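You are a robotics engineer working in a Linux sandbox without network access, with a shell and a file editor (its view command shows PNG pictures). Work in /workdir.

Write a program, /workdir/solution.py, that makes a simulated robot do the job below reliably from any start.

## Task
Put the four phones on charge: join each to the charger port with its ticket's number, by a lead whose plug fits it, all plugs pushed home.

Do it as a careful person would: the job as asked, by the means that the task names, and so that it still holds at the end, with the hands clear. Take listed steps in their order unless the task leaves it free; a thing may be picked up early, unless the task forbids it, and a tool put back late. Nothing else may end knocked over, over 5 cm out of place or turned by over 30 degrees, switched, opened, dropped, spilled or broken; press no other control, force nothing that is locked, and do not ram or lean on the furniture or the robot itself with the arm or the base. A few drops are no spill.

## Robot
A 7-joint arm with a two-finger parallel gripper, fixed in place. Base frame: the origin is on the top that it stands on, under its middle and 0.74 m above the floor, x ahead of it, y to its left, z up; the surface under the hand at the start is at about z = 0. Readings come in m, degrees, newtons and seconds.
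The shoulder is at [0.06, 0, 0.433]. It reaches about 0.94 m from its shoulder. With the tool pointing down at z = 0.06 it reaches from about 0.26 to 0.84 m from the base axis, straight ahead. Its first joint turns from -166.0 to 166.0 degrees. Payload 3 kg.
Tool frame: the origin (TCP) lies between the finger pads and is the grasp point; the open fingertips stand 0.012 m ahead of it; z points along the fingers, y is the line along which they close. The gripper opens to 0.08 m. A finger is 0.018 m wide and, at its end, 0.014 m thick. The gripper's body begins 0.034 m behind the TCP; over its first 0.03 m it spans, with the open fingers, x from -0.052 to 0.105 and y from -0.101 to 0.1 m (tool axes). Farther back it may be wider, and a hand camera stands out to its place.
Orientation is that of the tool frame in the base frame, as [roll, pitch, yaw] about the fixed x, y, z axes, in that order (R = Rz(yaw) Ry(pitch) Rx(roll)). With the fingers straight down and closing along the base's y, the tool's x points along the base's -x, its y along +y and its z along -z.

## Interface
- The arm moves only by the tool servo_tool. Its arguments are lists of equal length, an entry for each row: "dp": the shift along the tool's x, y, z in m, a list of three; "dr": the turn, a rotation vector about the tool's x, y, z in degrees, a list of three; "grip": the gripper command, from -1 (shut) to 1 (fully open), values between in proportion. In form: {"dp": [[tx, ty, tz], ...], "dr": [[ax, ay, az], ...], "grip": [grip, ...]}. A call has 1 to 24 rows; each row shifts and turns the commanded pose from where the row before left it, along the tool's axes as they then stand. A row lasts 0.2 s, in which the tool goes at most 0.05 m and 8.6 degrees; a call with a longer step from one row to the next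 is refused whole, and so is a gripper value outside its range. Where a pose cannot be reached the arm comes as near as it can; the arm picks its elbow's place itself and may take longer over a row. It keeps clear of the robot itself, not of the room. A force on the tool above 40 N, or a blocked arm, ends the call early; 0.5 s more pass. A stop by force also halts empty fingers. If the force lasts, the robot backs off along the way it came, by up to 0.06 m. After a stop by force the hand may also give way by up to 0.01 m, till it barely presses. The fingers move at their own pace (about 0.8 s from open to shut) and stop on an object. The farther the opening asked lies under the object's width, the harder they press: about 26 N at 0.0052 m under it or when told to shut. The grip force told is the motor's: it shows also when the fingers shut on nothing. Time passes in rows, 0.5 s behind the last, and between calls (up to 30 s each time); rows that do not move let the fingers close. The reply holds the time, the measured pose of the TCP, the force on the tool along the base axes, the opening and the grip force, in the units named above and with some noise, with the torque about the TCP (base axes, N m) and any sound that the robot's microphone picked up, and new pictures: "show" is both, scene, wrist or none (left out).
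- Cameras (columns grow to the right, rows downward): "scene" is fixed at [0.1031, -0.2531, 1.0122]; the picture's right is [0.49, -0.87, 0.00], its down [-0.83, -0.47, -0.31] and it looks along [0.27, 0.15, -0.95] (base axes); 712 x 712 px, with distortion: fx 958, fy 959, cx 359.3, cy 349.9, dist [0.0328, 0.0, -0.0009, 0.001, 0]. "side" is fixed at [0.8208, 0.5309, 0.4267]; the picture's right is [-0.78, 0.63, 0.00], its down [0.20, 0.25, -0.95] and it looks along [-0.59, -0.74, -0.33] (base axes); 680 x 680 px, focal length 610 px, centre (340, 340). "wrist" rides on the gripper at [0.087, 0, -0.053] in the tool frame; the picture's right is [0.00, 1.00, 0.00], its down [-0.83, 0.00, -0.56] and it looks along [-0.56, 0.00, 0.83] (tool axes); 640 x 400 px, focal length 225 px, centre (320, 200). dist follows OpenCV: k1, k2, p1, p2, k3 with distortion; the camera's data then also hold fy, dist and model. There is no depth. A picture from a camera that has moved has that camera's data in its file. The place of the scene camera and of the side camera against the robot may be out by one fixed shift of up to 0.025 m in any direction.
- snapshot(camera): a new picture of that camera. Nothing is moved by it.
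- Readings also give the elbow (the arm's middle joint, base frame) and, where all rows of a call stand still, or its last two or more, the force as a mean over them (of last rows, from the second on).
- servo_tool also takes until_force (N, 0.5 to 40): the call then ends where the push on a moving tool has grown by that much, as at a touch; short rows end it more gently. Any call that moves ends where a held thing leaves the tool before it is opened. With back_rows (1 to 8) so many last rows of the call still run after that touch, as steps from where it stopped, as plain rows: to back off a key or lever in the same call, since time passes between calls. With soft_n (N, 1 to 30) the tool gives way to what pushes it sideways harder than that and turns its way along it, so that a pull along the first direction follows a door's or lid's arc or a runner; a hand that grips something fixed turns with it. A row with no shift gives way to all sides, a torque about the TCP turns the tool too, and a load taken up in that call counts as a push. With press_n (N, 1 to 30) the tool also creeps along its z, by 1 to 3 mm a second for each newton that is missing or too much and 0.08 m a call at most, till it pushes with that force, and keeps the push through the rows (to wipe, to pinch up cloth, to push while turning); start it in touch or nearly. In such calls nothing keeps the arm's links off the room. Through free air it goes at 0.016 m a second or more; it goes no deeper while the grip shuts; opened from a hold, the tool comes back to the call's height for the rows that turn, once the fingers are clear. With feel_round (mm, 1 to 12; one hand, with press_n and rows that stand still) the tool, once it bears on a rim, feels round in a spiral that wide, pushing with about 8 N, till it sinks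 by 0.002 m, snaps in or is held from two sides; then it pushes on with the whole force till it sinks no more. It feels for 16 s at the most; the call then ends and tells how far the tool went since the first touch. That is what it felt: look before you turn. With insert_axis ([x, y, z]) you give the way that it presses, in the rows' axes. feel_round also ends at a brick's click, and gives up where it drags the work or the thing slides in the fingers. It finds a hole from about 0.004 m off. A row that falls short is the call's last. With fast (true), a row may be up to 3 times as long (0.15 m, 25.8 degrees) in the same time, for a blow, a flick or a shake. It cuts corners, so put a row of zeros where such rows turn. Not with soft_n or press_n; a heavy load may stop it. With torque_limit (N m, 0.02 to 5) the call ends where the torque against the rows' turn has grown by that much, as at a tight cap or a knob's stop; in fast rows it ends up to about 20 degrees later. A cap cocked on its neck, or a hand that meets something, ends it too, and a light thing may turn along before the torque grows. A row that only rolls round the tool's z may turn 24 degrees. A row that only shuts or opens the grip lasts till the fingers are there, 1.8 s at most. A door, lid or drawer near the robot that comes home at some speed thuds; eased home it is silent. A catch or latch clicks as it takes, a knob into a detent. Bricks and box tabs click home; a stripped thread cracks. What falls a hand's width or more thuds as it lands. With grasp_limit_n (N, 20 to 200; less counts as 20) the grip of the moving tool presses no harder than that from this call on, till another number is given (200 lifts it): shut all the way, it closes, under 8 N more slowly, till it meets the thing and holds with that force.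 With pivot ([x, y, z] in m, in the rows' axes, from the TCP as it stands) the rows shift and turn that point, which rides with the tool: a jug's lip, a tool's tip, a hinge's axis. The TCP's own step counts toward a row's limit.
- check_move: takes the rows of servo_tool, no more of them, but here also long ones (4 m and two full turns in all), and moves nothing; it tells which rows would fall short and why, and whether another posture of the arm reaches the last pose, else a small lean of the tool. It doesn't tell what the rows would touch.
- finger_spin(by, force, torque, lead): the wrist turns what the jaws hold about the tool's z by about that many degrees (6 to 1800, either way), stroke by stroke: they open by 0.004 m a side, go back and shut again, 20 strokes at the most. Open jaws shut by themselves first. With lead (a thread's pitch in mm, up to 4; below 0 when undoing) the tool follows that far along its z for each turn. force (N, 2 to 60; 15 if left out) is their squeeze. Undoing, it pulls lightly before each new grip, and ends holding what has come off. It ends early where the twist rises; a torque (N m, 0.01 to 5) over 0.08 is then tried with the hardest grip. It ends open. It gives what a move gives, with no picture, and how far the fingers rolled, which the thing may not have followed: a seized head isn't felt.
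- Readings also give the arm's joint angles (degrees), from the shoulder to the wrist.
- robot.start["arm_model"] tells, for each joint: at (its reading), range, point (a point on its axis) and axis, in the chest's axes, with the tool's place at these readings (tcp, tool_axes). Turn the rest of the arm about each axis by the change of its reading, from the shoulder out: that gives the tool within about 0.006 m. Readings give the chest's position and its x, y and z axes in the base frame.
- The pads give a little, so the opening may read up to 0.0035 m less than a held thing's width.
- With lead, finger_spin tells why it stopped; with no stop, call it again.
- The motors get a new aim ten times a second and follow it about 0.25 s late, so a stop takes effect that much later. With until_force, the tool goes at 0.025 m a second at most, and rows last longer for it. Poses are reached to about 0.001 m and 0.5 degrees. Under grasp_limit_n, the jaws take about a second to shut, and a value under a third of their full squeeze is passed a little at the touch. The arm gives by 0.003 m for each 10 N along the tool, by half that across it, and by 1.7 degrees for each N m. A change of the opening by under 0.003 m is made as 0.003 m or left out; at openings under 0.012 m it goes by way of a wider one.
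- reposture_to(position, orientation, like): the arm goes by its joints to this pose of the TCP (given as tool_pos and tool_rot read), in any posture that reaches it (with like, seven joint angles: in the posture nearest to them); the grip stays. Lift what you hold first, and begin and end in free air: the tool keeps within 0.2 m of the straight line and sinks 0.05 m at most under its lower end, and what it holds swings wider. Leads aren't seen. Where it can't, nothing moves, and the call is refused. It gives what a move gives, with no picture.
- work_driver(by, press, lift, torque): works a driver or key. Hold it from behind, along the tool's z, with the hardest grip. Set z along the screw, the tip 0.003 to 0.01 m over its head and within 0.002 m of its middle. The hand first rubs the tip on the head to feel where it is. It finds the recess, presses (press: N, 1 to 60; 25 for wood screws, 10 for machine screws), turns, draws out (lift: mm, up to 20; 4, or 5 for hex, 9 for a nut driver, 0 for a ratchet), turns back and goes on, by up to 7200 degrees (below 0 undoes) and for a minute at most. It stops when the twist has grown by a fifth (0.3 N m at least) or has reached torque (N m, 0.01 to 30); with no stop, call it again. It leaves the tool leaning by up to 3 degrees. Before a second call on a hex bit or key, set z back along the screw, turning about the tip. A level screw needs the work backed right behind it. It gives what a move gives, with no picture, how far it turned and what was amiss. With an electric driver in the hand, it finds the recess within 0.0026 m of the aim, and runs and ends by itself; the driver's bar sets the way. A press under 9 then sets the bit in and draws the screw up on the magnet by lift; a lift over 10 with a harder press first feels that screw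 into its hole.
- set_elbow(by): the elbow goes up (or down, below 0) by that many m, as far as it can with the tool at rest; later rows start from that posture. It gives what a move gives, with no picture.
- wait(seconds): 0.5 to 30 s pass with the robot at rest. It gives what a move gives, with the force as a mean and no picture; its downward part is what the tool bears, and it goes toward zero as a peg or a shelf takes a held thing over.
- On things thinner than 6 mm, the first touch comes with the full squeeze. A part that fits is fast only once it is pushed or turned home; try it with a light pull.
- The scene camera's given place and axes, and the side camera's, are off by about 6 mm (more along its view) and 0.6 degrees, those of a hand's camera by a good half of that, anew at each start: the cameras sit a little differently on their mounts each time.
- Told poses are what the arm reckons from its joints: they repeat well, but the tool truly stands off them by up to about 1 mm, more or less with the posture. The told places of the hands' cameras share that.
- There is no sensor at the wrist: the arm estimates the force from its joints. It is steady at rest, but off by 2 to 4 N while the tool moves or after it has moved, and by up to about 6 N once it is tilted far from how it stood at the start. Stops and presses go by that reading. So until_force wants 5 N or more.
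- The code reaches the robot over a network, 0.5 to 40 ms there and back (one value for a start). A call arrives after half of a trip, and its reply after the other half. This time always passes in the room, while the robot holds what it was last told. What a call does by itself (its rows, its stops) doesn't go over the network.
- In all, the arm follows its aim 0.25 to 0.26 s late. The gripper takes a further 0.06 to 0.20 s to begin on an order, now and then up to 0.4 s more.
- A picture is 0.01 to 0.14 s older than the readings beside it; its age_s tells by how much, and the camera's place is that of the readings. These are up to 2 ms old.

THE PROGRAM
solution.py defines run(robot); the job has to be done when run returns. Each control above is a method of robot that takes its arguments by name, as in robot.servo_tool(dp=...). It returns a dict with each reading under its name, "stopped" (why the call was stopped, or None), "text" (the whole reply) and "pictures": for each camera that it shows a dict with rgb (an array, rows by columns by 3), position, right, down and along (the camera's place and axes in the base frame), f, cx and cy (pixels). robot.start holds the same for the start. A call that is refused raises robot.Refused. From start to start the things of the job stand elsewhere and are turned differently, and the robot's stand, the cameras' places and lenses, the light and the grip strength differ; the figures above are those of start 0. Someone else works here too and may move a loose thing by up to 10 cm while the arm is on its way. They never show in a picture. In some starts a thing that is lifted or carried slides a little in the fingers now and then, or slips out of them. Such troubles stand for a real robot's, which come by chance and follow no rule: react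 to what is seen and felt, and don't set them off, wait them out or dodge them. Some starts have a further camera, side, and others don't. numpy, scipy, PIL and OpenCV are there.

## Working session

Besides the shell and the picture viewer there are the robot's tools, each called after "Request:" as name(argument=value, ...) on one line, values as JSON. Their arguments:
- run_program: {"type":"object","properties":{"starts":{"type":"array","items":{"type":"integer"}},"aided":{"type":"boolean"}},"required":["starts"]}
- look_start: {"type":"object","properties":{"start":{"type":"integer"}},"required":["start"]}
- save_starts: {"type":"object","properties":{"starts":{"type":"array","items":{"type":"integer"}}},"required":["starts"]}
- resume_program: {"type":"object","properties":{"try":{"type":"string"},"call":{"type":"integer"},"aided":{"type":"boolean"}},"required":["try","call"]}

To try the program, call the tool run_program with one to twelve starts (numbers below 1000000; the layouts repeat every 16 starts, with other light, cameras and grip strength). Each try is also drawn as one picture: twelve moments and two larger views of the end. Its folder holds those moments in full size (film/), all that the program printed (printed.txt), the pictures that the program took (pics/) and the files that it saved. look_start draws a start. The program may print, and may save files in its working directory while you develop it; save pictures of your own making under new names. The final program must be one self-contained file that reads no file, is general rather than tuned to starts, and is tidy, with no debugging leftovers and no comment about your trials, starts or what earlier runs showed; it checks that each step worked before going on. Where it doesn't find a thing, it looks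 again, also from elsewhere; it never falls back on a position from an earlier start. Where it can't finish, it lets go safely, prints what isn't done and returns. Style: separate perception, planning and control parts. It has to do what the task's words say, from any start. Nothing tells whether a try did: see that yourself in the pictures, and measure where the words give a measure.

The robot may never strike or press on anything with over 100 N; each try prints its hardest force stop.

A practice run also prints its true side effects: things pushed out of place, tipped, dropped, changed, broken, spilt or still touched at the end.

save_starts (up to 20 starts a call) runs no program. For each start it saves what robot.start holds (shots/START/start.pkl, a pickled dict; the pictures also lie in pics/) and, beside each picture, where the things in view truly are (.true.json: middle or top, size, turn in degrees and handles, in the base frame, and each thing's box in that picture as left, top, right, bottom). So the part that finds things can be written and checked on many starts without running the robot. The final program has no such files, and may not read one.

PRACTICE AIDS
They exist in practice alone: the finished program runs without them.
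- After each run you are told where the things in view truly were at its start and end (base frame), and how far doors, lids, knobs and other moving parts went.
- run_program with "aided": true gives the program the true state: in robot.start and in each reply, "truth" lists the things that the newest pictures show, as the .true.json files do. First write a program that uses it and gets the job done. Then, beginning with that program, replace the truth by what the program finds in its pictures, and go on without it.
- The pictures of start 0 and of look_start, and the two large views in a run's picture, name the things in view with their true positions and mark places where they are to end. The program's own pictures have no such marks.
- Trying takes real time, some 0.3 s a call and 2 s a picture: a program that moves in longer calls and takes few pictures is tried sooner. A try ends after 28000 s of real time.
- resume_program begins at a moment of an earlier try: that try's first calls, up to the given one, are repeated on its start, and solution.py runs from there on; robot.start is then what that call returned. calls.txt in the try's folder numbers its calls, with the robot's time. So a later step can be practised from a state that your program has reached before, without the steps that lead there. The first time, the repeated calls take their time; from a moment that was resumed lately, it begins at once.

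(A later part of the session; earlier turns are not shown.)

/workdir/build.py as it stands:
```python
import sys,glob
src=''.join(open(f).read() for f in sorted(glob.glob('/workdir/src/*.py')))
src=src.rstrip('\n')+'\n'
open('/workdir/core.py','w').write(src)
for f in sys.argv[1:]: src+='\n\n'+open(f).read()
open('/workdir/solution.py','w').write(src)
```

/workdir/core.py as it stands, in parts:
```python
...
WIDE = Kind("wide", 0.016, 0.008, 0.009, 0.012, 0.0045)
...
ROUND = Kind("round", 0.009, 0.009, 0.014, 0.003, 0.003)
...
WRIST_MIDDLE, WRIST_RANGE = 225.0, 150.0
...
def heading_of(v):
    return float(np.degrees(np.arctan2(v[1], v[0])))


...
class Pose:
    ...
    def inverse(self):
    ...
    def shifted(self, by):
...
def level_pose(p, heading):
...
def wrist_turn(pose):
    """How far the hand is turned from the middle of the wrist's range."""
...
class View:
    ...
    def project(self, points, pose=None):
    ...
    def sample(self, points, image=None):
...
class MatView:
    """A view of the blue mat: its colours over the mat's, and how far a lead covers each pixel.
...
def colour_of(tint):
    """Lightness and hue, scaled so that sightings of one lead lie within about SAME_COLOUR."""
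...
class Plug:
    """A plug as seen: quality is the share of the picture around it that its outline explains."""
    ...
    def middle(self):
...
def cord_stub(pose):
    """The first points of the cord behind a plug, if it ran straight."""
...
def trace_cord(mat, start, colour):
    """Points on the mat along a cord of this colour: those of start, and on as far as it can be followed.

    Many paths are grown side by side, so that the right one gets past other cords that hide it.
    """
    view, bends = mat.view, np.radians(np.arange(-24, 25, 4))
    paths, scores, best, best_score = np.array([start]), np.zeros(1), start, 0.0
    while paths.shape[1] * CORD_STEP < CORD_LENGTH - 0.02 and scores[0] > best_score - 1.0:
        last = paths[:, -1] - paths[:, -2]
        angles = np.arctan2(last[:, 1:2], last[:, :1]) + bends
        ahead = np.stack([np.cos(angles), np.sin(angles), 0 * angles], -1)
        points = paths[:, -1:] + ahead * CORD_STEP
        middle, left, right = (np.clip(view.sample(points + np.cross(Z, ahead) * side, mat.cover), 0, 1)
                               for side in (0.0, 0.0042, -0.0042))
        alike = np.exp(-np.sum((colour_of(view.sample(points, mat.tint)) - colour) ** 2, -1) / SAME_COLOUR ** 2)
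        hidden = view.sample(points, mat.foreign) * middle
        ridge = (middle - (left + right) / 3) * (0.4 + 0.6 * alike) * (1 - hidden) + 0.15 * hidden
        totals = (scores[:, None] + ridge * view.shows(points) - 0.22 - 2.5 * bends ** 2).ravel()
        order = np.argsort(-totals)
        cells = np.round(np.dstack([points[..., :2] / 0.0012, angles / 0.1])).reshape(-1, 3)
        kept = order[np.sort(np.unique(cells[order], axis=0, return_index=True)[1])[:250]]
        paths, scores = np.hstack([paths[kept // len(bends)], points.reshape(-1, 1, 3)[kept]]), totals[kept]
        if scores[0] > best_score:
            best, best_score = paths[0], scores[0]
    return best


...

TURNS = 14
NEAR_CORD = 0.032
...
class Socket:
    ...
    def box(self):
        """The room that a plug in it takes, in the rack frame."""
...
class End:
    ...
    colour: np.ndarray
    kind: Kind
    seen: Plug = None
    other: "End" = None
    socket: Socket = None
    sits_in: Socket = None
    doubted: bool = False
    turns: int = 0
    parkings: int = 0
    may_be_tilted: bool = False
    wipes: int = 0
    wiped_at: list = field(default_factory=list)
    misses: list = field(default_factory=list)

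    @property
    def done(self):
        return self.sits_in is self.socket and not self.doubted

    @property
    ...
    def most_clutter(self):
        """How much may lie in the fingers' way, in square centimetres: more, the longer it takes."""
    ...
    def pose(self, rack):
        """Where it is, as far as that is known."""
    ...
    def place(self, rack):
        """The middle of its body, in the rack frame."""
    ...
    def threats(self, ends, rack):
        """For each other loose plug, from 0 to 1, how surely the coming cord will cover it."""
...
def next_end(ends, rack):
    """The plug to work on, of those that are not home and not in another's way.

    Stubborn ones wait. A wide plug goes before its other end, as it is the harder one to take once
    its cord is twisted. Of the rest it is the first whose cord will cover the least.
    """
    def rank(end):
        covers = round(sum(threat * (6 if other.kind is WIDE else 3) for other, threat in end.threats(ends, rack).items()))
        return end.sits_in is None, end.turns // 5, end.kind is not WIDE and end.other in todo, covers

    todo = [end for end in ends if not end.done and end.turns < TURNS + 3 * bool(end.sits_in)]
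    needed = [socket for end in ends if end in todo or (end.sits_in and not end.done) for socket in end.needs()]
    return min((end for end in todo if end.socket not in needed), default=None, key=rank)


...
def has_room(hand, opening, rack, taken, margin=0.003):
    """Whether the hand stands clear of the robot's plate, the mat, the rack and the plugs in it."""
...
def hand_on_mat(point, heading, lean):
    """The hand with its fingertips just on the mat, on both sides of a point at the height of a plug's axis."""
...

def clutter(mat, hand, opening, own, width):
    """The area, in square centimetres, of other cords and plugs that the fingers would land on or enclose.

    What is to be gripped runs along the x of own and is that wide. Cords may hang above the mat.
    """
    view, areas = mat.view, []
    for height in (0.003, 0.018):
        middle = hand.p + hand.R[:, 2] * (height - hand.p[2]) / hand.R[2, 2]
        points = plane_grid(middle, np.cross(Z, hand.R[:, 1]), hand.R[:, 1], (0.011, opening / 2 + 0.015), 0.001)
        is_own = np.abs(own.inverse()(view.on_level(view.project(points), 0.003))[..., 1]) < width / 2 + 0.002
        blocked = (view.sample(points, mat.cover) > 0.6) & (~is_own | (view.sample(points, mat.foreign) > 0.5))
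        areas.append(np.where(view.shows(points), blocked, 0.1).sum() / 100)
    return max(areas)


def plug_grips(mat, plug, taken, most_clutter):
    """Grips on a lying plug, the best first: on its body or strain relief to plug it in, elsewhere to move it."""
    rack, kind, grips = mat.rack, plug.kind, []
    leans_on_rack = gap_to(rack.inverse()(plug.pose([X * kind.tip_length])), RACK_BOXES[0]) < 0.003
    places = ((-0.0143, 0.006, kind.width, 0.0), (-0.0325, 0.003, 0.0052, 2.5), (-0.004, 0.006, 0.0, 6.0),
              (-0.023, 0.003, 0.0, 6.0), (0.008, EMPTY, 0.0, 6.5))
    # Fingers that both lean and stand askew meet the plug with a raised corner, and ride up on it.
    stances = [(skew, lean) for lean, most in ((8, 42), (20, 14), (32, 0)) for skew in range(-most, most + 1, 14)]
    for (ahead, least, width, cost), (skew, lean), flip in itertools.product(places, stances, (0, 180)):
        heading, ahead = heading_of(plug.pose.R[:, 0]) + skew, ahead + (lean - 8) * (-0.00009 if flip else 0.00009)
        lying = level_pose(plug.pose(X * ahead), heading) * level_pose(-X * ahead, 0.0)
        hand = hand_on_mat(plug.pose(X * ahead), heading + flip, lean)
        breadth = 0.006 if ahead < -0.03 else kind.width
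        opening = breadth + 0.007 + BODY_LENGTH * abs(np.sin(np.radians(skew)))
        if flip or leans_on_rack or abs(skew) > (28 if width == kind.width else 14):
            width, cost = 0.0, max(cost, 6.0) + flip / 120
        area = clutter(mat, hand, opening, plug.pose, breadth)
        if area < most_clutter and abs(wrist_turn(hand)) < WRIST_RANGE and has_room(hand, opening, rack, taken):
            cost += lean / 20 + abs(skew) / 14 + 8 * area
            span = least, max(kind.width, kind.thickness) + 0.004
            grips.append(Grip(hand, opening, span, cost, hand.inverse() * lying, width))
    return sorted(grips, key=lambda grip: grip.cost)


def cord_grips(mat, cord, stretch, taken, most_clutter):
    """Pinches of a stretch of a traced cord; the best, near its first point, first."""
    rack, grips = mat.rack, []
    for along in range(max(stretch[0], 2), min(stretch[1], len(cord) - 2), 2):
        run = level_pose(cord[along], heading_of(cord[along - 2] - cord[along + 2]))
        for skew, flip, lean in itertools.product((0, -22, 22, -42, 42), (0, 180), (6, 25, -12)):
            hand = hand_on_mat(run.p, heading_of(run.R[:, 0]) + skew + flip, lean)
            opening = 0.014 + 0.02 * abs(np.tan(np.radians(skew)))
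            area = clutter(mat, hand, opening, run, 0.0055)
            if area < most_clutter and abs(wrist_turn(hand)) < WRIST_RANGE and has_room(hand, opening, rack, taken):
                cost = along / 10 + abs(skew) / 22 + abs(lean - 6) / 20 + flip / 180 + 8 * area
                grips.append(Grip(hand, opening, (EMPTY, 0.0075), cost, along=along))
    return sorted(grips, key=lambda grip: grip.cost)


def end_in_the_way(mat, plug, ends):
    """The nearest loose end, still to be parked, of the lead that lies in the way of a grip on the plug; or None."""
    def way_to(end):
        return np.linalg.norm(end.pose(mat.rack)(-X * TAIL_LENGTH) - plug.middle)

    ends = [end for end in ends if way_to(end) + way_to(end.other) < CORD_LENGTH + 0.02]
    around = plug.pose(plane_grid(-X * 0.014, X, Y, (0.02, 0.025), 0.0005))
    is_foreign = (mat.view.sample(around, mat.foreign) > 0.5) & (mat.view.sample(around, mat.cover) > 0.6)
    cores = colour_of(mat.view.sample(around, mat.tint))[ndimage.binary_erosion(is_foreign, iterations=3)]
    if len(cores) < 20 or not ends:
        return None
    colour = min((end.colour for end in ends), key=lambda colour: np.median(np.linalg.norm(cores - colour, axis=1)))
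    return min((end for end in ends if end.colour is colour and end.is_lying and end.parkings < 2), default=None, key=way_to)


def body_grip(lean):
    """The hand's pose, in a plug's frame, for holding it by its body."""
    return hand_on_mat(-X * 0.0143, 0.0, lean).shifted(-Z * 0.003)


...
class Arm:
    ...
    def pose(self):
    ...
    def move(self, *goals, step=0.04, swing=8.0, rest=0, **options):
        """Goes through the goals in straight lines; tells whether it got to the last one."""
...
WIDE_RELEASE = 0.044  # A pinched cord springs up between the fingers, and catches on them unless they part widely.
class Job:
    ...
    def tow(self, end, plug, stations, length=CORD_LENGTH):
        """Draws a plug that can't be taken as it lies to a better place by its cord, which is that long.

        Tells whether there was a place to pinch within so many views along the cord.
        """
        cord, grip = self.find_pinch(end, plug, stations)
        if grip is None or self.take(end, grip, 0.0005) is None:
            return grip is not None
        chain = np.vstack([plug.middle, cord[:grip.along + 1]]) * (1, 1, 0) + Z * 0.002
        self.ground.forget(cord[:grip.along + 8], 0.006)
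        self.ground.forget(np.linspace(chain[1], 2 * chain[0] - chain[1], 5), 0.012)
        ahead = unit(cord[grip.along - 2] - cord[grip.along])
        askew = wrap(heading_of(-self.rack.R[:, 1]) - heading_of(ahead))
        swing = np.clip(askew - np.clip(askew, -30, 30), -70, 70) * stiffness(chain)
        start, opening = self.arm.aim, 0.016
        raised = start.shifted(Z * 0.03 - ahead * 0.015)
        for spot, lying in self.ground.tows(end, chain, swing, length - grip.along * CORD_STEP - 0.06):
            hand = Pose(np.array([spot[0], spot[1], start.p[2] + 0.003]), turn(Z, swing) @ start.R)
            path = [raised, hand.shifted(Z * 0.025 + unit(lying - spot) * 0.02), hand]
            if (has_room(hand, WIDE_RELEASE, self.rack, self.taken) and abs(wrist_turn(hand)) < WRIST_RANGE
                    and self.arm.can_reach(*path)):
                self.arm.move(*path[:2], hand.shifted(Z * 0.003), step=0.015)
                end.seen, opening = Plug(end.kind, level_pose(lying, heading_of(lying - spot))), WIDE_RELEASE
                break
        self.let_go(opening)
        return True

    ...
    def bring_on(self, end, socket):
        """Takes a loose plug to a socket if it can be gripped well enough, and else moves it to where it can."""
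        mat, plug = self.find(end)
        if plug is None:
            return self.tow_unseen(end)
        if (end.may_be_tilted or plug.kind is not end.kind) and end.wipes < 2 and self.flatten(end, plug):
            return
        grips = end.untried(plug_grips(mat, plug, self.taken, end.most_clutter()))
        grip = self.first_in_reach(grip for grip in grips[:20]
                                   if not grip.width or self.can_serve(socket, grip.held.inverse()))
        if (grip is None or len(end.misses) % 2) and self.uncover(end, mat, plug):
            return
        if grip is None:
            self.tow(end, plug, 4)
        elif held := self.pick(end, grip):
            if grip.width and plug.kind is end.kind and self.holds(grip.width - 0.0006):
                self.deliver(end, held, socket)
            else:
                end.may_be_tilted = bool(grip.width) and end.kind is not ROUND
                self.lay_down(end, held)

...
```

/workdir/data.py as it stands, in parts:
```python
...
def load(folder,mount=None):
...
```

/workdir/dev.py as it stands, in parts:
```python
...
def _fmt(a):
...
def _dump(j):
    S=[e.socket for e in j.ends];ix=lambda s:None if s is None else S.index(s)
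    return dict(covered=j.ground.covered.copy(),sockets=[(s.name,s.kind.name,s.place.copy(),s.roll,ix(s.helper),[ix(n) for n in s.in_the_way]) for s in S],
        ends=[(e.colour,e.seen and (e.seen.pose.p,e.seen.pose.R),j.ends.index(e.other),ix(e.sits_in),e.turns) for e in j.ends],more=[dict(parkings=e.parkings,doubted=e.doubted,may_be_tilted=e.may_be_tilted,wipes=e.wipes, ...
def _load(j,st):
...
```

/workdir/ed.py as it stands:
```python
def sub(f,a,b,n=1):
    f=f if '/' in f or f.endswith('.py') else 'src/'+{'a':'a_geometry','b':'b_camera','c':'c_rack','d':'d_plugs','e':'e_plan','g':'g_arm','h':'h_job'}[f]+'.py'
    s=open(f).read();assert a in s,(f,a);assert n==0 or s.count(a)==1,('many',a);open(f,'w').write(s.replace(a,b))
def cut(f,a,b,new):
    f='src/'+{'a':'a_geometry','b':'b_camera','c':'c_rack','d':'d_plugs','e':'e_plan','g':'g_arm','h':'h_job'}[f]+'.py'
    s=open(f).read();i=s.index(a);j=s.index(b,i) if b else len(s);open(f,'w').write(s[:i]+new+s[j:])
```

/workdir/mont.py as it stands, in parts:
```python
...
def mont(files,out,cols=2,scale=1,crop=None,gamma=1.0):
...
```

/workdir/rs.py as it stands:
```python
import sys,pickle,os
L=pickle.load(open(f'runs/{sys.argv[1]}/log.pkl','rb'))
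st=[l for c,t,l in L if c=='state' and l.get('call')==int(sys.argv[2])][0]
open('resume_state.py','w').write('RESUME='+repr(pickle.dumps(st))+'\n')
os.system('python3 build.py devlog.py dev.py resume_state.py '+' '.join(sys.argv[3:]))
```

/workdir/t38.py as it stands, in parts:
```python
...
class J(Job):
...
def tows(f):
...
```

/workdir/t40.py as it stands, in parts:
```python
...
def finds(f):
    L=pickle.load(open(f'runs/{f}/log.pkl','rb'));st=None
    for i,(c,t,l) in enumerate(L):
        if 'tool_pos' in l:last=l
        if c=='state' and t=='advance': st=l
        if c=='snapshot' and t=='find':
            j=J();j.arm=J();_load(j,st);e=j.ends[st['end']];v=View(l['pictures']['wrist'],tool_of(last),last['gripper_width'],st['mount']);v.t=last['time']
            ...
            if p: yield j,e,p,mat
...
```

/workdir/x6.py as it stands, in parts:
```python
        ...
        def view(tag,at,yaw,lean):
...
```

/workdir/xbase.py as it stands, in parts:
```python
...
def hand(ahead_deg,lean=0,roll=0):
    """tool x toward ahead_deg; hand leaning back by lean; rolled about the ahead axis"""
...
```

View /workdir/dbg/a.png

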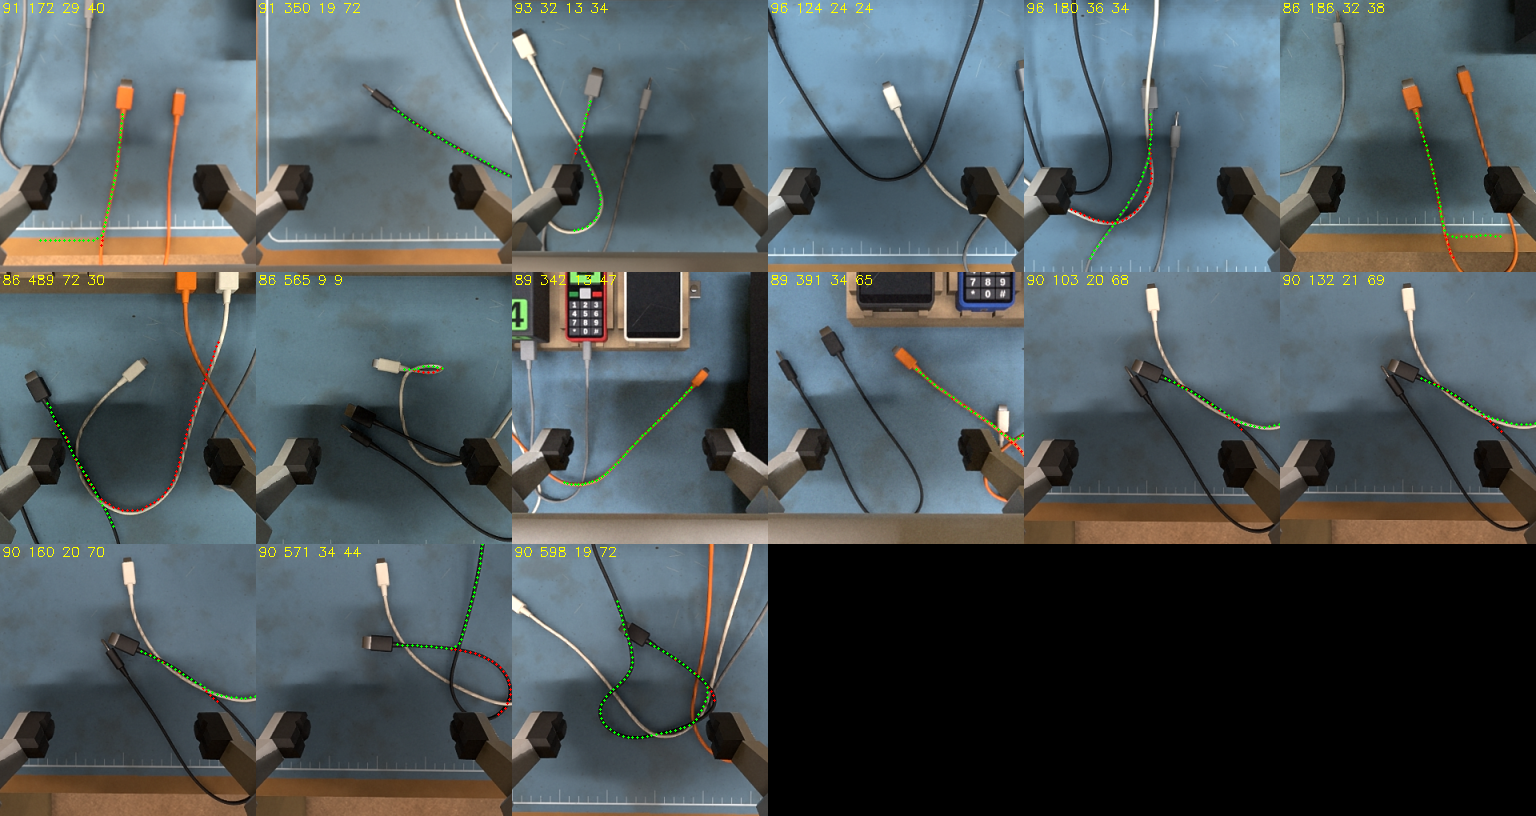

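```bash
cd /workdir && export OMP_NUM_THREADS=1 && python3 - <<'E'
from ed import *
sub('d','''        order = np.argsort(-totals)
''','''        order = np.argsort(-totals)[:np.sum(totals > totals.max() - 0.8)]
''')
sub('d','(0.4 + 0.6 * alike)','(0.33 + 0.67 * alike)')
sub('d','2.5 * bends ** 2','3 * bends ** 2')
E
python3 build.py devlog.py dev.py; python3 t40.py 024_start9{1,3,4,5,6,7,8} 023_start{86,89,90} 018_start64
```

```text
205 16
```

View /workdir/dbg/a.png

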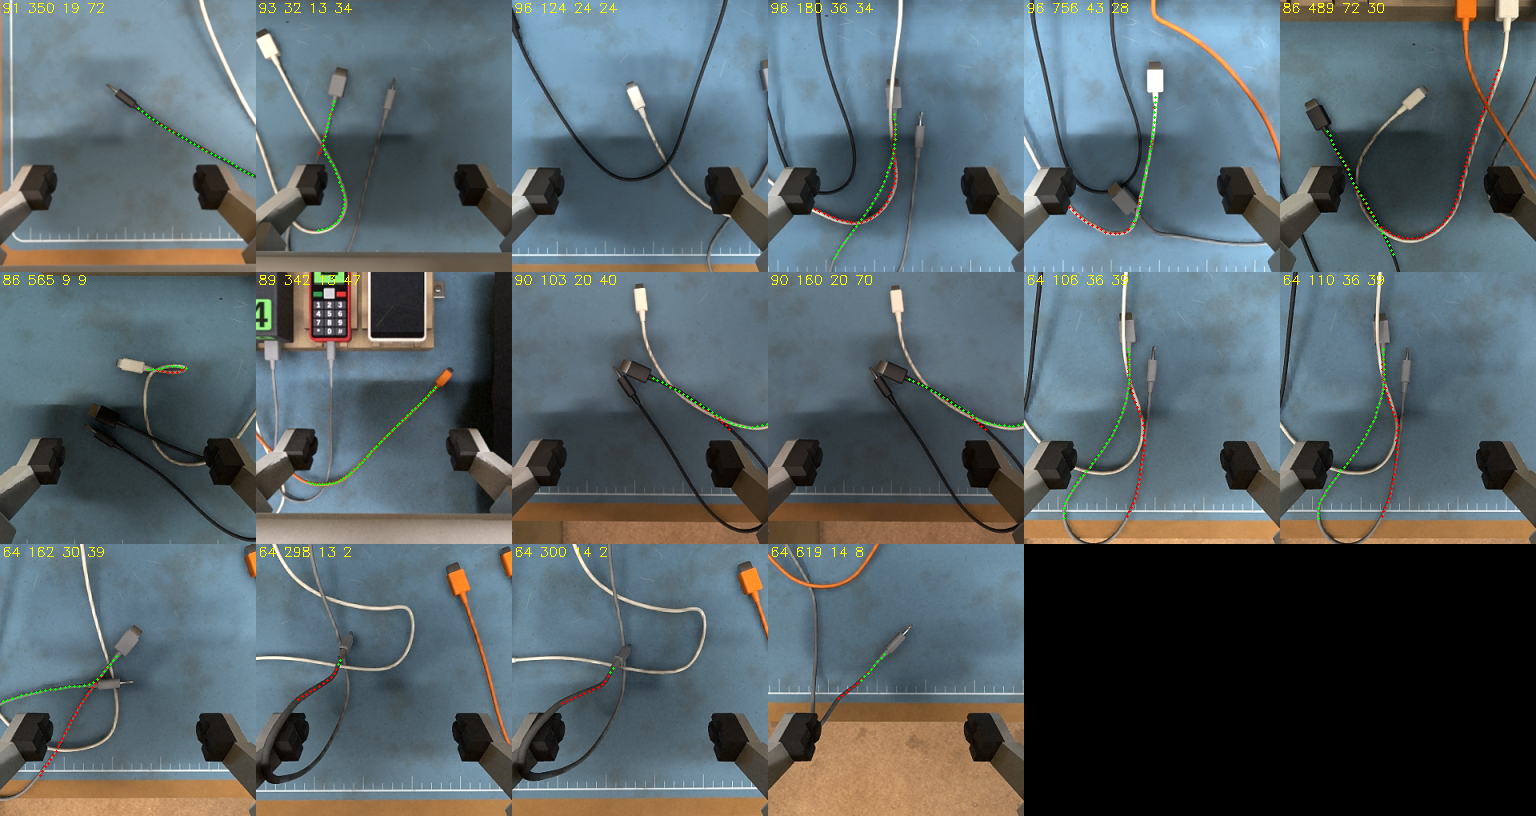

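```bash
cd /workdir && export OMP_NUM_THREADS=1 && cat > t41.py <<'E'
from t40 import *
import collections
for f in sys.argv[1:]:
    D=collections.defaultdict(list);B={}
    for j,e,p,mat in finds(f):
        c=trace_cord(mat,cord_stub(p.pose)[:2],e.colour)
        if len(c)>14 and len(D[id(0),tuple(np.round(e.colour,1))])<80: D[id(0),tuple(np.round(e.colour,1))]+=list(colour_of(mat.view.sample(c[3:22],mat.tint)))
    print(f[-2:],' | '.join('%.1f %.1f -> '%k[1]+'L %.1f %.1f %.1f H %.1f %.1f %.1f'%tuple(np.percentile(v,[10,50,90],axis=0).T.ravel()) for k,v in sorted(D.items()) if v and k[1][0]>8 and k[1][1]>-9))
E
python3 t41.py 024_start9{1,2,3,5,7,8} 023_start{86,89} 022_start7{1,2,4,9}
```

```text
91 10.9 -4.0 -> L 9.6 10.3 10.8 H -4.0 -3.7 -3.0 | 13.6 -5.1 -> L 12.4 13.7 14.3 H -6.1 -5.7 -5.3
92 11.4 -4.0 -> L 9.8 10.7 11.5 H -5.3 -4.4 -3.9 | 14.2 -6.1 -> L 11.7 13.5 14.6 H -6.5 -6.0 -5.6
93 11.2 -4.2 -> L 9.4 10.6 11.5 H -5.1 -4.0 -3.6 | 14.1 -6.0 -> L 13.0 13.8 14.7 H -6.0 -5.7 -5.6
95 11.3 -3.9 -> L 9.7 10.6 11.5 H -4.3 -3.7 -3.3 | 13.7 -5.6 -> L 12.9 13.6 14.3 H -6.1 -5.7 -5.5
97 11.3 -4.1 -> L 9.7 10.6 11.7 H -5.1 -4.0 -3.5 | 14.1 -5.8 -> L 11.3 13.5 14.6 H -6.3 -5.8 -5.5
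98 10.8 -4.2 -> L 9.8 10.6 11.1 H -4.6 -3.9 -3.3 | 14.0 -6.1 -> L 12.4 13.5 14.5 H -6.2 -5.6 -5.1
86 11.9 -3.9 -> L 9.6 10.7 11.7 H -4.7 -4.1 -3.5 | 13.9 -6.0 -> L 12.9 13.7 14.9 H -6.5 -5.9 -5.4
89 11.2 -4.2 -> L 10.1 10.6 11.2 H -4.7 -3.9 -3.3 | 13.9 -5.8 -> L 12.9 13.7 14.4 H -6.2 -5.9 -5.4
71 11.0 -4.0 -> L 10.0 10.4 11.0 H -4.2 -3.8 -3.4 | 14.1 -5.9 -> L 12.5 13.6 14.7 H -6.1 -5.8 -5.4
72 11.2 -4.2 -> L 9.8 10.4 11.3 H -4.2 -3.7 -3.3 | 13.9 -6.0 -> L 13.3 13.9 14.5 H -6.1 -5.8 -5.4
74 11.3 -4.1 -> L 9.9 10.6 11.1 H -4.6 -3.9 -3.2 | 13.9 -6.0 -> L 11.6 13.5 14.6 H -6.1 -5.5 -4.9
79 11.2 -4.1 -> L 9.6 10.7 11.5 H -4.3 -3.8 -3.3 | 14.0 -5.9 -> L 13.1 13.8 14.4 H -6.1 -5.8 -5.5
```

```bash
cd /workdir && export OMP_NUM_THREADS=1 && python3 - <<'E'
from ed import *
sub('d','''        hidden = view.sample(points, mat.foreign) * middle
''','''        hidden = view.sample(points, mat.foreign)
''')
sub('d','+ 0.15 * hidden','+ 0.12 * middle * hidden')
E
python3 build.py devlog.py dev.py; python3 t40.py 024_start9{1,3,4,5,6,7,8} 023_start{86,89,90} 018_start64
```

```text
205 16
```

View /workdir/dbg/a.png

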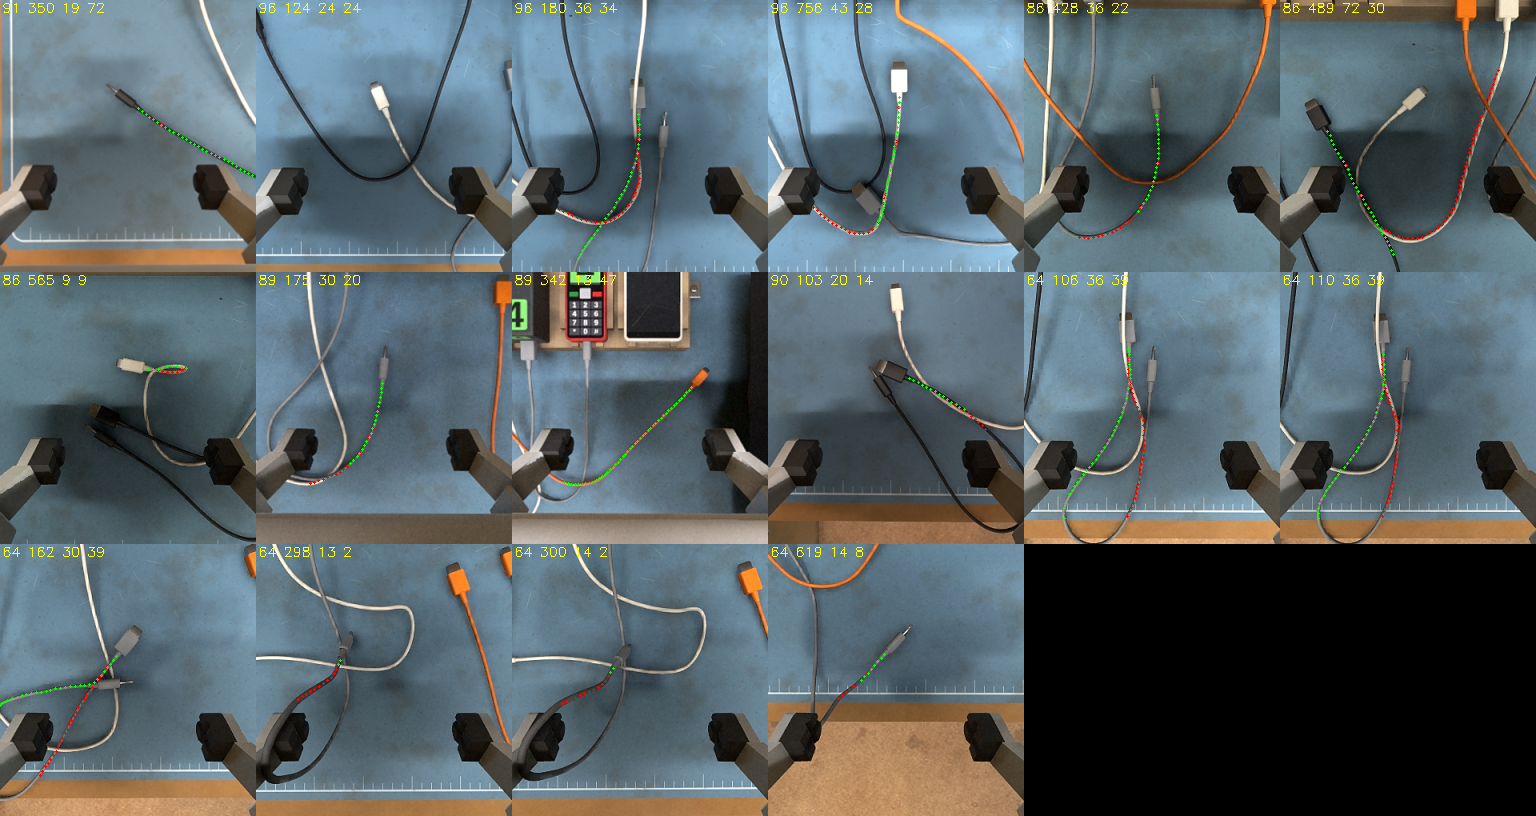

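```bash
cd /workdir && export OMP_NUM_THREADS=1 && cat > t42.py <<'E'
from t40 import *
from t38 import _fmt
def end_on_top(mat, plug, end, ends, log):
    cord = trace_cord(mat, cord_stub(plug.pose)[:2], end.colour)[:26]
    points = np.linspace(cord[:-1], cord[1:], 6).reshape(-1, 3)
    colours = colour_of(mat.view.sample(points, mat.tint))
    for other in ends:
        if other.is_lying and other not in (end, end.other):
            x, y, _ = other.seen.pose.inverse()(points).T
            near = (x < 0) & (x > -0.14) & (np.abs(y) < 0.004 - 0.08 * x)
            gap = np.linalg.norm(colours - end.colour, axis=1) - np.linalg.norm(colours - other.colour, axis=1)
            if near.any(): log.append((_fmt(other), np.sort(gap[near])[::-1][:4].round(1).tolist(), points[near][gap[near].argmax()]))
ims=[]
for f in sys.argv[1:]:
    for j,e,p,mat in finds(f):
        log=[];end_on_top(mat,p,e,j.ends,log)
        if log:
            v=mat.view;print(f,round(v.t),_fmt(e),[l[:2] for l in log]);s=.8;box=(160,60,480,400)
            im=cv2.resize(np.clip(v.rgb[...,::-1]*1.3,0,255).astype(np.uint8)[box[1]:box[3],box[0]:box[2]],None,fx=s,fy=s,interpolation=cv2.INTER_AREA)
            for l in log: cv2.circle(im,tuple(((v.project(l[2])-box[:2]+.5)*s).astype(int).tolist()),7,(0,0,255) if l[1][0]>0 else (0,255,0),1)
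            cv2.putText(im,f'{f[-2:]} {v.t:.0f} {_fmt(e)[3:]}',(2,12),0,.45,(0,255,255))
            if v.t<200: ims.append(im)
mont(ims[:24],'dbg/a.png',cols=6)
E
sed -i "s/if c=='snapshot' and t=='find':/if c=='snapshot' and t=='find' and last['time']<float(__import__('os').environ.get('TMAX',1e9)):/" t40.py
TMAX=200 python3 t42.py 024_start9{1,2,3,4,5,6,7,8} 023_start{84,86,89,90} 022_start{71,72,83} 018_start{64,65,77,85}
```

```text
024_start92 151 End(wide,[10, -12]) [('End(round,[11, -4])', [-6.199999809265137, -6.300000190734863])]
024_start93 32 End(wide,[11, -4]) [('End(wide,[14, -6])', [-2.700000047683716, -2.700000047683716, -2.9000000953674316, -2.9000000953674316])]
024_start93 53 End(wide,[11, -4]) [('End(wide,[14, -6])', [-3.0, -3.0999999046325684, -3.0999999046325684, -3.0999999046325684])]
024_start94 190 End(round,[11, -4]) [('End(flat,[10, -12])', [-0.800000011920929, -0.800000011920929, -0.800000011920929, -1.2000000476837158])]
024_start96 31 End(wide,[14, -6]) [('End(wide,[11, -4])', [3.4000000953674316, 3.299999952316284, 3.299999952316284, 3.200000047683716])]
024_start97 35 End(wide,[11, -4]) [('End(wide,[14, -6])', [2.799999952316284, 2.799999952316284, 2.5, 2.0])]
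024_start97 73 End(round,[11, -4]) [('End(wide,[14, -6])', [-3.0, -3.200000047683716, -3.200000047683716, -3.200000047683716])]
024_start98 184 End(round,[6, -5]) [('End(flat,[14, -6])', [-5.199999809265137, -5.199999809265137, -5.400000095367432, -5.5])]
023_start89 31 End(wide,[11, -4]) [('End(wide,[14, -6])', [1.2000000476837158, 0.6000000238418579, -0.699999988079071, -0.699999988079071]), ('End(flat,[14, -6])', [-2.9000000953674316, -2.9000000953674316, -3.0, -3.0])]
023_start89 68 End(wide,[14, -6]) [('End(round,[11, -4])', [-1.7000000476837158])]
023_start90 72 End(wide,[7, -5]) [('End(flat,[14, -6])', [-3.5999999046325684, -3.799999952316284, -4.199999809265137, -4.199999809265137])]
023_start90 77 End(wide,[7, -5]) [('End(flat,[14, -6])', [-6.300000190734863, -6.5, -6.5, -6.5])]
018_start64 28 End(wide,[14, -6]) [('End(wide,[11, -4])', [3.0999999046325684, 2.700000047683716, 2.700000047683716, 2.700000047683716])]
018_start65 31 End(wide,[11, -4]) [('End(wide,[14, -6])', [3.299999952316284, 2.9000000953674316, 2.4000000953674316, 2.4000000953674316])]
018_start65 66 End(round,[11, -4]) [('End(wide,[14, -6])', [-3.0999999046325684, -3.0999999046325684, -3.0999999046325684, -3.0999999046325684])]
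018_start77 29 End(wide,[11, -4]) [('End(wide,[14, -6])', [-1.7999999523162842, -1.7999999523162842, -2.0, -2.299999952316284])]
018_start77 49 End(wide,[11, -4]) [('End(wide,[14, -6])', [-2.0999999046325684, -2.0999999046325684, -2.0999999046325684, -2.200000047683716])]
018_start85 140 End(round,[11, -4]) [('End(flat,[11, -12])', [-6.0, -6.099999904632568, -6.099999904632568, -6.099999904632568])]
```

View /workdir/dbg/a.png

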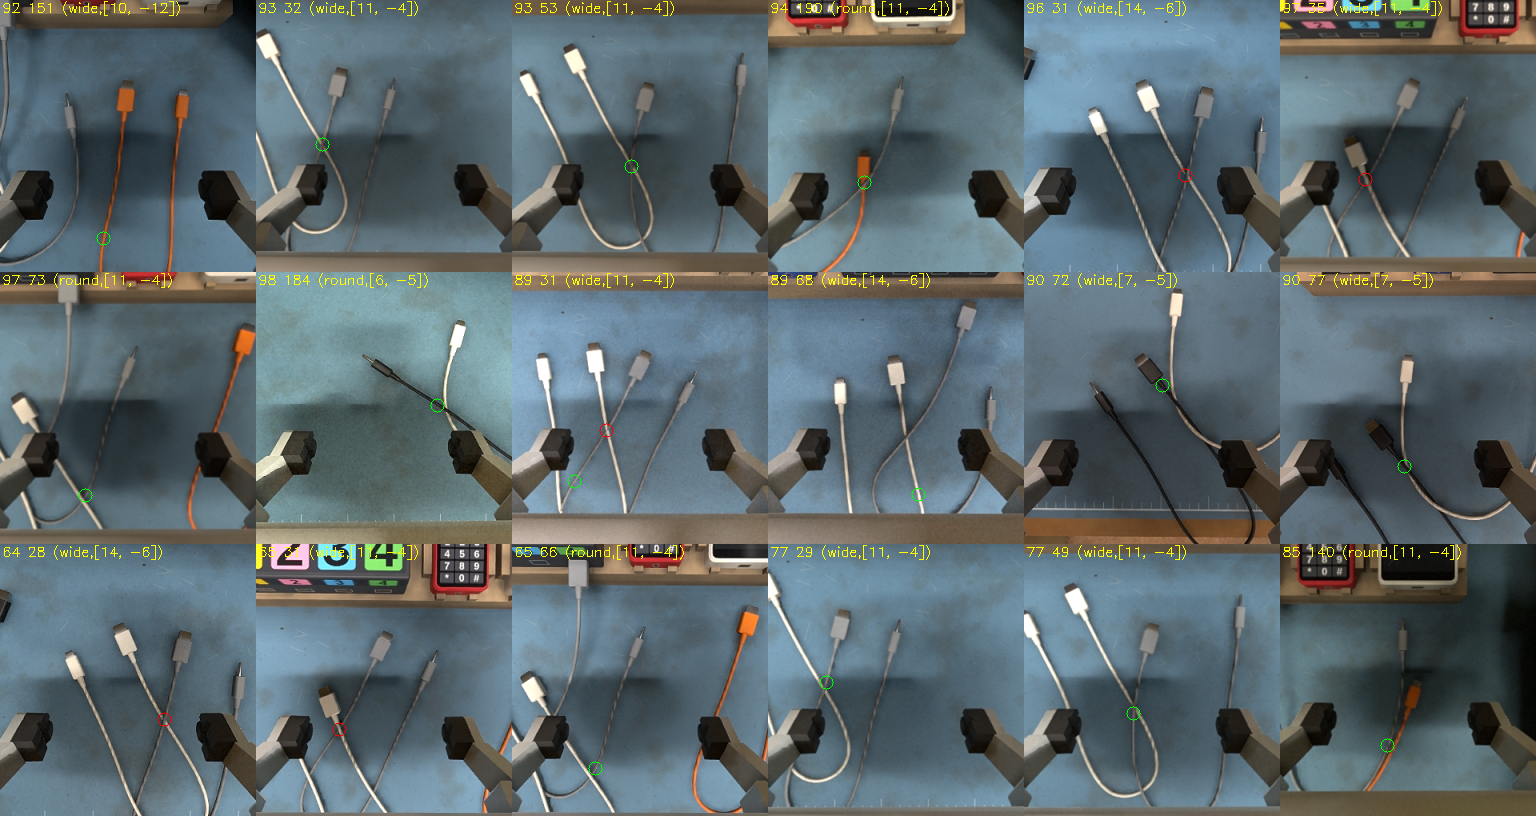

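```bash
cd /workdir && python3 sm.py 024_start97 018_start65 024_start93 | cut -c1-200 | grep -v '^$' | awk '/^==/{n=0} n++<8'
```

```text
== 024_start97
 roll_for [phone 2] = -22.0000
29 t19 wide[11, -4]: (0.3916, 0.1867 -115,q0.97) take[20,h-115,at -17]=0.0010 in=True
56 t63 round[11, -4]: (0.3401, 0.2098 -112,q0.94) take[8,h-112,at -16]=0.0007 in=True
83 t101 wide[14, -6]: (0.4463, 0.2533 -59,q0.96) take[8,h-59,at -16]=0.0011 in=True
110 t141 wide[11, -13]: (0.2214, 0.1841 -106,q0.98) take[8,h-120,at -16]=0.0010 in=True
137 t184 flat[11, -13]: (0.1699, 0.1992 -138,q0.98) TOW take[6,h38,along 8]=0.0007
154 t218 flat[11, -13]: untwist (0.2844, 0.2657 -119,q0.99) take[8,h-119,at -16]=0.0007 in=True
== 018_start65
 roll_for [phone 2] = -22.0000
29 t19 wide[11, -4]: (0.391, 0.1866 -116,q0.98) !!FORCE(37 touch_mat) take[20,h-116,at -17]=0.0012 in=True
56 t57 round[11, -4]: (0.3395, 0.2096 -112,q0.94) take[8,h-112,at -16]=0.0009 in=True
83 t94 wide[14, -6]: (0.4468, 0.2538 -59,q0.97) take[8,h-59,at -16]=0.0011 in=True
110 t133 wide[11, -13]: (0.2209, 0.1836 -106,q0.98) take[8,h-120,at -16]=0.0009 in=True
137 t175 flat[11, -13]: (0.1694, 0.1988 -138,q0.98) !!FORCE(144 touch_mat) take[32,h-110,at -37M]=None
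149 t197 flat[11, -13]: (0.1771, 0.1927 -138,q0.99) TOW take[6,h-119,along 6]=0.0009
== 024_start93
 roll_for [phone 2] = -22.0000
29 t19 wide[11, -4]: PARK(round,[11, -4]) (0.3867, 0.251 -105,q0.97) take[8,h-105,at -16]=0.0010 LAY_DOWN
46 t51 wide[11, -4]: (0.4423, 0.2363 -105,q0.97) take[8,h-105,at -16]=0.0007 in=True
73 t81 wide[14, -6]: (0.5157, 0.1947 -64,q0.97) take[8,h-64,at -16]=0.0008 in=True
100 t118 wide[8, -4]: (0.6025, 0.324 -93,q0.98) take[8,h-93,at -16]=0.0009 in=True
127 t154 wide[11, -13]: (0.2159, 0.2132 -55,q0.98) take[8,h-97,at -24M]=0.0008 LAY_DOWN
144 t186 wide[11, -13]: (0.2865, 0.2489 -70,q0.98) take[8,h-70,at -16]=0.0010 in=True
```

```bash
cd /workdir && export OMP_NUM_THREADS=1 && cat > t43.py <<'E'
from t40 import *
from t38 import _fmt,_load
for f in sys.argv[1:]:
    L=pickle.load(open(f'runs/{f}/log.pkl','rb'));st=[l for c,t,l in L if c=='state' and t=='advance'][0]
    j=J();j.arm=J();_load(j,st);print(f)
    for e in j.ends:
        if e.kind is WIDE: print('  ',_fmt(e),np.round(e.place(j.rack),3),[(_fmt(o),round(v,2)) for o,v in e.threats(j.ends,j.rack).items() if v])
E
python3 t43.py 024_start96 024_start97 023_start89 | sed 's/np.float64//g'
```

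```text
024_start96
   End(wide,[11, -4]) [0.02 0.12 0.  ] [('End(round,[11, -4])', (0.56))]
   End(wide,[14, -6]) [0.08 0.11 0.  ] [('End(round,[11, -4])', (0.23))]
   End(wide,[7, -4]) [0.2  0.07 0.  ] [('End(wide,[14, -6])', (0.95)), ('End(flat,[14, -6])', (0.32))]
   End(wide,[10, -12]) [-0.19  0.08  0.  ] [('End(wide,[11, -4])', (0.24)), ('End(round,[11, -4])', (0.65))]
024_start97
   End(wide,[11, -4]) [-0.05  0.05  0.  ] []
   End(wide,[14, -6]) [0.01 0.11 0.  ] [('End(wide,[11, -4])', (0.23))]
   End(wide,[7, -5]) [0.13 0.15 0.  ] [('End(flat,[14, -6])', (0.73))]
   End(wide,[11, -13]) [-0.22  0.05  0.  ] [('End(wide,[14, -6])', (0.7))]
023_start89
   End(wide,[11, -4]) [-0.02  0.09  0.  ] [('End(round,[11, -4])', (0.38))]
   End(wide,[14, -6]) [0.02 0.08 0.  ] [('End(wide,[11, -4])', (0.92))]
   End(wide,[6, -4]) [0.26 0.02 0.  ] [('End(flat,[14, -6])', (0.6))]
   End(wide,[11, -13]) [-0.21  0.04  0.  ] [('End(wide,[11, -4])', (0.71)), ('End(round,[11, -4])', (0.68)), ('End(wide,[14, -6])', (0.58))]
```

```bash
cd /workdir && export OMP_NUM_THREADS=1 && python3 - <<'E'
from ed import *
sub('e','TURNS = 14','TURNS = 20')
sub('e','''    parkings: int = 0
''','''    parkings: int = 0
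    lies_on_top: bool = False
''')
cut('e','''    Stubborn ones wait.''','''    todo = [end''','''    A wide plug goes before its other end, as it is the harder one to take once its cord is twisted; a
    round one always waits for it, since it would lock a twist in. Stubborn ones wait. Of the rest it
    is the first whose cord will cover the least, and rather the upper of two that cross.
    """
    def rank(end):
        covers = sum(threat * (6 if other.kind is WIDE else 3) for other, threat in end.threats(ends, rack).items())
        is_second = end.kind is not WIDE and end.other in todo
        return (end.sits_in is None, is_second and end.kind is ROUND, end.turns // 5, is_second,
                round(covers) - 2 * end.lies_on_top)

''')
sub('e','''def clutter(mat, hand, opening, own, width):
    """The area, in square centimetres, of other cords and plugs that the fingers would land on or enclose.

    What is to be gripped runs along the x of own and is that wide. Cords may hang above the mat.
''','''def clutter(mat, hand, opening, own, width, reach=0.011):
    """The area, in square centimetres, of other cords and plugs that the fingers would land on or enclose.

    What is to be gripped runs along the x of own and is that wide. Cords may hang above the mat.
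''')
sub('e','(0.011, opening / 2 + 0.015), 0.001)','(reach, opening / 2 + 0.015), 0.001)')
sub('e','area = clutter(mat, hand, opening, run, 0.0055)','area = clutter(mat, hand, opening, run, 0.0045, 0.017)')
sub('e','''        if area < most_clutter and abs(wrist_turn(hand)) < WRIST_RANGE and has_room(hand, opening, rack, taken):
            cost += lean / 20''','''        if area < most_clutter and abs(wrist_turn(hand)) < WRIST_RANGE and has_room(hand, opening, rack, taken):
            cost += lean / 20''')
sub('e','''        heading, ahead = heading_of(plug.pose.R[:, 0]) + skew''','''        if ahead < -0.03 and lean > 8:
            continue
        heading, ahead = heading_of(plug.pose.R[:, 0]) + skew''')
sub('e','''    # Fingers that both lean and stand askew meet the plug with a raised corner, and ride up on it.
''','''    # Leaning fingers have a raised corner: it passes over the strain relief, and askew it rides up on the body.
''')
sub('e','''    """The hand's pose, in a plug's frame, for holding it by its body."""
    return hand_on_mat(-X * 0.0143, 0.0, lean).shifted(-Z * 0.003)''','''    """The hand's pose, in a plug's frame, for holding it by its body, a little nearer the tip than need be."""
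    return hand_on_mat(-X * 0.01, 0.0, lean).shifted(-Z * 0.004)''')
sub('e','''def end_in_the_way(''','''def end_on_top(mat, plug, end, ends):
    """A loose end of another lead that lies across this plug's cord, and would be dragged along; or None."""
    cord = trace_cord(mat, cord_stub(plug.pose)[:2], end.colour)[:26]
    points = np.linspace(cord[:-1], cord[1:], 6).reshape(-1, 3)
    colours = colour_of(mat.view.sample(points, mat.tint))
    for other in ends:
        if other.is_lying and other not in (end, end.other):
            x, y, _ = other.seen.pose.inverse()(points).T
            likeness = np.linalg.norm(colours - end.colour, axis=1) - np.linalg.norm(colours - other.colour, axis=1)
            if np.sum((-0.14 < x) & (x < 0) & (np.abs(y) < 0.004 - 0.08 * x) & (likeness > 0.5)) > 1:
                return other
    return None


def end_in_the_way(''')
sub('h','''        if (end.may_be_tilted or''','''        if (upper := end_on_top(mat, plug, end, self.ends)) and not upper.lies_on_top:
            upper.lies_on_top = True
            return
        if (end.may_be_tilted or''')
sub('h','''                self.arm.move(*path[:2], hand.shifted(Z * 0.003), step=0.015)
                end.seen, opening = Plug(end.kind, level_pose(lying, heading_of(lying - spot))), WIDE_RELEASE
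                break''','''                if self.arm.move(*path[:2], hand.shifted(Z * 0.003), step=0.002, until_force=6.5):
                    end.seen = Plug(end.kind, level_pose(lying, heading_of(lying - spot)))
                else:
                    end.misses.append(grip.hand.p)
                opening = WIDE_RELEASE
                break''')
sub('dev.py','more=[dict(parkings','more=[dict(lies_on_top=e.lies_on_top,parkings')
E
python3 build.py devlog.py dev.py; cat > t44.py <<'E'
from t40 import *
from t38 import _fmt
for f in sys.argv[1:]:
  for j,e,pose,v,first in tows(f):
    if first:
        mat=MatView(v,j.rack,j.hue,e.colour,[o.colour for o in j.ends]);cord=trace_cord(mat,cord_stub(pose)[:2],e.colour)
        print(f[-2:],round(v.t),_fmt(e),len(cord),e.turns,_fmt(cord_grips(mat,cord,(0,12),j.taken,e.most_clutter())[:2]))
E
python3 t44.py 024_start9{3,6,7} 023_start89
```

```text
93 233 End(wide,[11, -13]) 25 2 [Grip(lean 6,h-112,along 4,cost 1.4),Grip(lean 6,h-113,along 6,cost 1.6)]
96 109 End(wide,[11, -4]) 28 1 []
96 115 End(wide,[11, -4]) 28 2 []
96 122 End(wide,[11, -4]) 39 3 []
96 184 End(wide,[11, -4]) 39 4 []
96 211 End(wide,[11, -4]) 38 5 [Grip(lean 6,h-146,along 8,cost 2.7),Grip(lean -12,h-146,along 8,cost 3.9)]
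96 247 End(wide,[14, -6]) 41 3 []
96 304 End(wide,[11, -4]) 37 5 []
96 309 End(wide,[11, -4]) 37 5 []
96 382 End(wide,[14, -6]) 27 5 []
96 410 End(wide,[14, -6]) 27 5 []
96 588 End(wide,[11, -4]) 26 6 []
97 201 End(wide,[11, -13]) 25 1 [Grip(lean 6,h37,along 8,cost 1.8),Grip(lean 6,h-121,along 8,cost 1.8)]
97 363 End(wide,[14, -6]) 27 1 []
89 277 End(wide,[11, -13]) 34 1 [Grip(lean 6,h-133,along 6,cost 2.5),Grip(lean 6,h-134,along 8,cost 2.7)]
89 345 End(wide,[11, -13]) 2 2 []
89 410 End(wide,[11, -13]) 2 2 []
```

```bash
cd /workdir && export OMP_NUM_THREADS=1 && python3 - <<'E'
from ed import *
sub('e','run, 0.0045, 0.017)','run, 0.0055, 0.016)')
sub('e','''    What is to be gripped runs along the x of own and is that wide. Cords may hang above the mat.
''','''    What is to be gripped runs along the x of own, is that wide, and counts for reach to either side
    of the fingers' middle. Cords may hang above the mat.
''')
sub('e','own, width, reach=0.011):','own, width, reach):')
sub('e','plug.pose, breadth)','plug.pose, breadth, 0.011)')
E
python3 build.py devlog.py dev.py; python3 t44.py 024_start9{3,6,7} 023_start89 | grep Grip; python3 rs.py 024_start96 168
```

```text
93 233 End(wide,[11, -13]) 25 2 [Grip(lean 6,h-112,along 4,cost 1.4),Grip(lean 6,h-113,along 6,cost 1.6)]
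96 211 End(wide,[11, -4]) 38 5 [Grip(lean 6,h-146,along 8,cost 2.3),Grip(lean -12,h-146,along 8,cost 3.2)]
96 247 End(wide,[14, -6]) 41 3 [Grip(lean 25,h-152,along 4,cost 4.8)]
97 201 End(wide,[11, -13]) 25 1 [Grip(lean 6,h37,along 8,cost 1.8),Grip(lean 6,h-121,along 8,cost 1.8)]
89 277 End(wide,[11, -13]) 34 1 [Grip(lean 6,h-133,along 6,cost 2.5),Grip(lean 6,h-134,along 8,cost 2.7)]
```

Request:
resume_program(try="024_start96", call=168, aided=true)

```text
start 96: the program ran to its end; ended at 1225 s after 929 calls; force stops 0; side effects: none; picture: runs/025_start96/film.png
truly, at the start (base frame, m): black charging lead middle [0.655, -0.286, 0.002]; black wide plug middle [0.534, -0.306, 0.004], turned 112.0 degrees; black round plug middle [0.553, -0.359, 0.004], turned 112.0 degrees; white charging lead middle [0.533, -0.089, 0.003]; white wide plug middle [0.467, -0.193, 0.004], turned 159.0 degrees; white flat plug middle [0.52, -0.21, 0.004], turned 159.0 degrees; grey charging lead middle [0.528, -0.054, 0.003]; grey wide plug middle [0.434, -0.148, 0.005], turned 122.0 degrees; grey round plug middle [0.416, -0.084, 0.004], turned 130.0 degrees; orange charging lead middle [0.289, 0.096, 0.002]; orange wide plug middle [0.265, -0.024, 0.004], turned 155.0 degrees; orange flat plug middle [0.214, 0.001, 0.004], turned 155.0 degrees
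truly, at the end (base frame, m): black charging lead middle [0.486, -0.184, 0.015]; black wide plug middle [0.38, -0.243, 0.039], turned 135.0 degrees; black round plug middle [0.426, -0.293, 0.035], turned 135.0 degrees; white charging lead middle [0.474, -0.187, 0.019]; white wide plug middle [0.332, -0.196, 0.039], turned 135.0 degrees; white flat plug middle [0.484, -0.345, 0.035], turned 138.0 degrees; grey charging lead middle [0.458, -0.146, 0.019]; grey wide plug middle [0.308, -0.171, 0.039], turned 135.0 degrees; grey round plug middle [0.52, -0.068, 0.005], turned 60.0 degrees; orange charging lead middle [0.353, -0.065, 0.017]; orange wide plug middle [0.356, -0.219, 0.039], turned 135.0 degrees; orange flat plug middle [0.206, -0.068, 0.035], turned 135.0 degrees; black customer phone middle [0.426, -0.404, 0.035], turned 135.0 degrees; blue customer phone middle [0.38, -0.339, 0.035], turned 135.0 degrees; red customer phone middle [0.213, -0.172, 0.035], turned 135.0 degrees
Not done: no plug is home in the phone with ticket 4.
```

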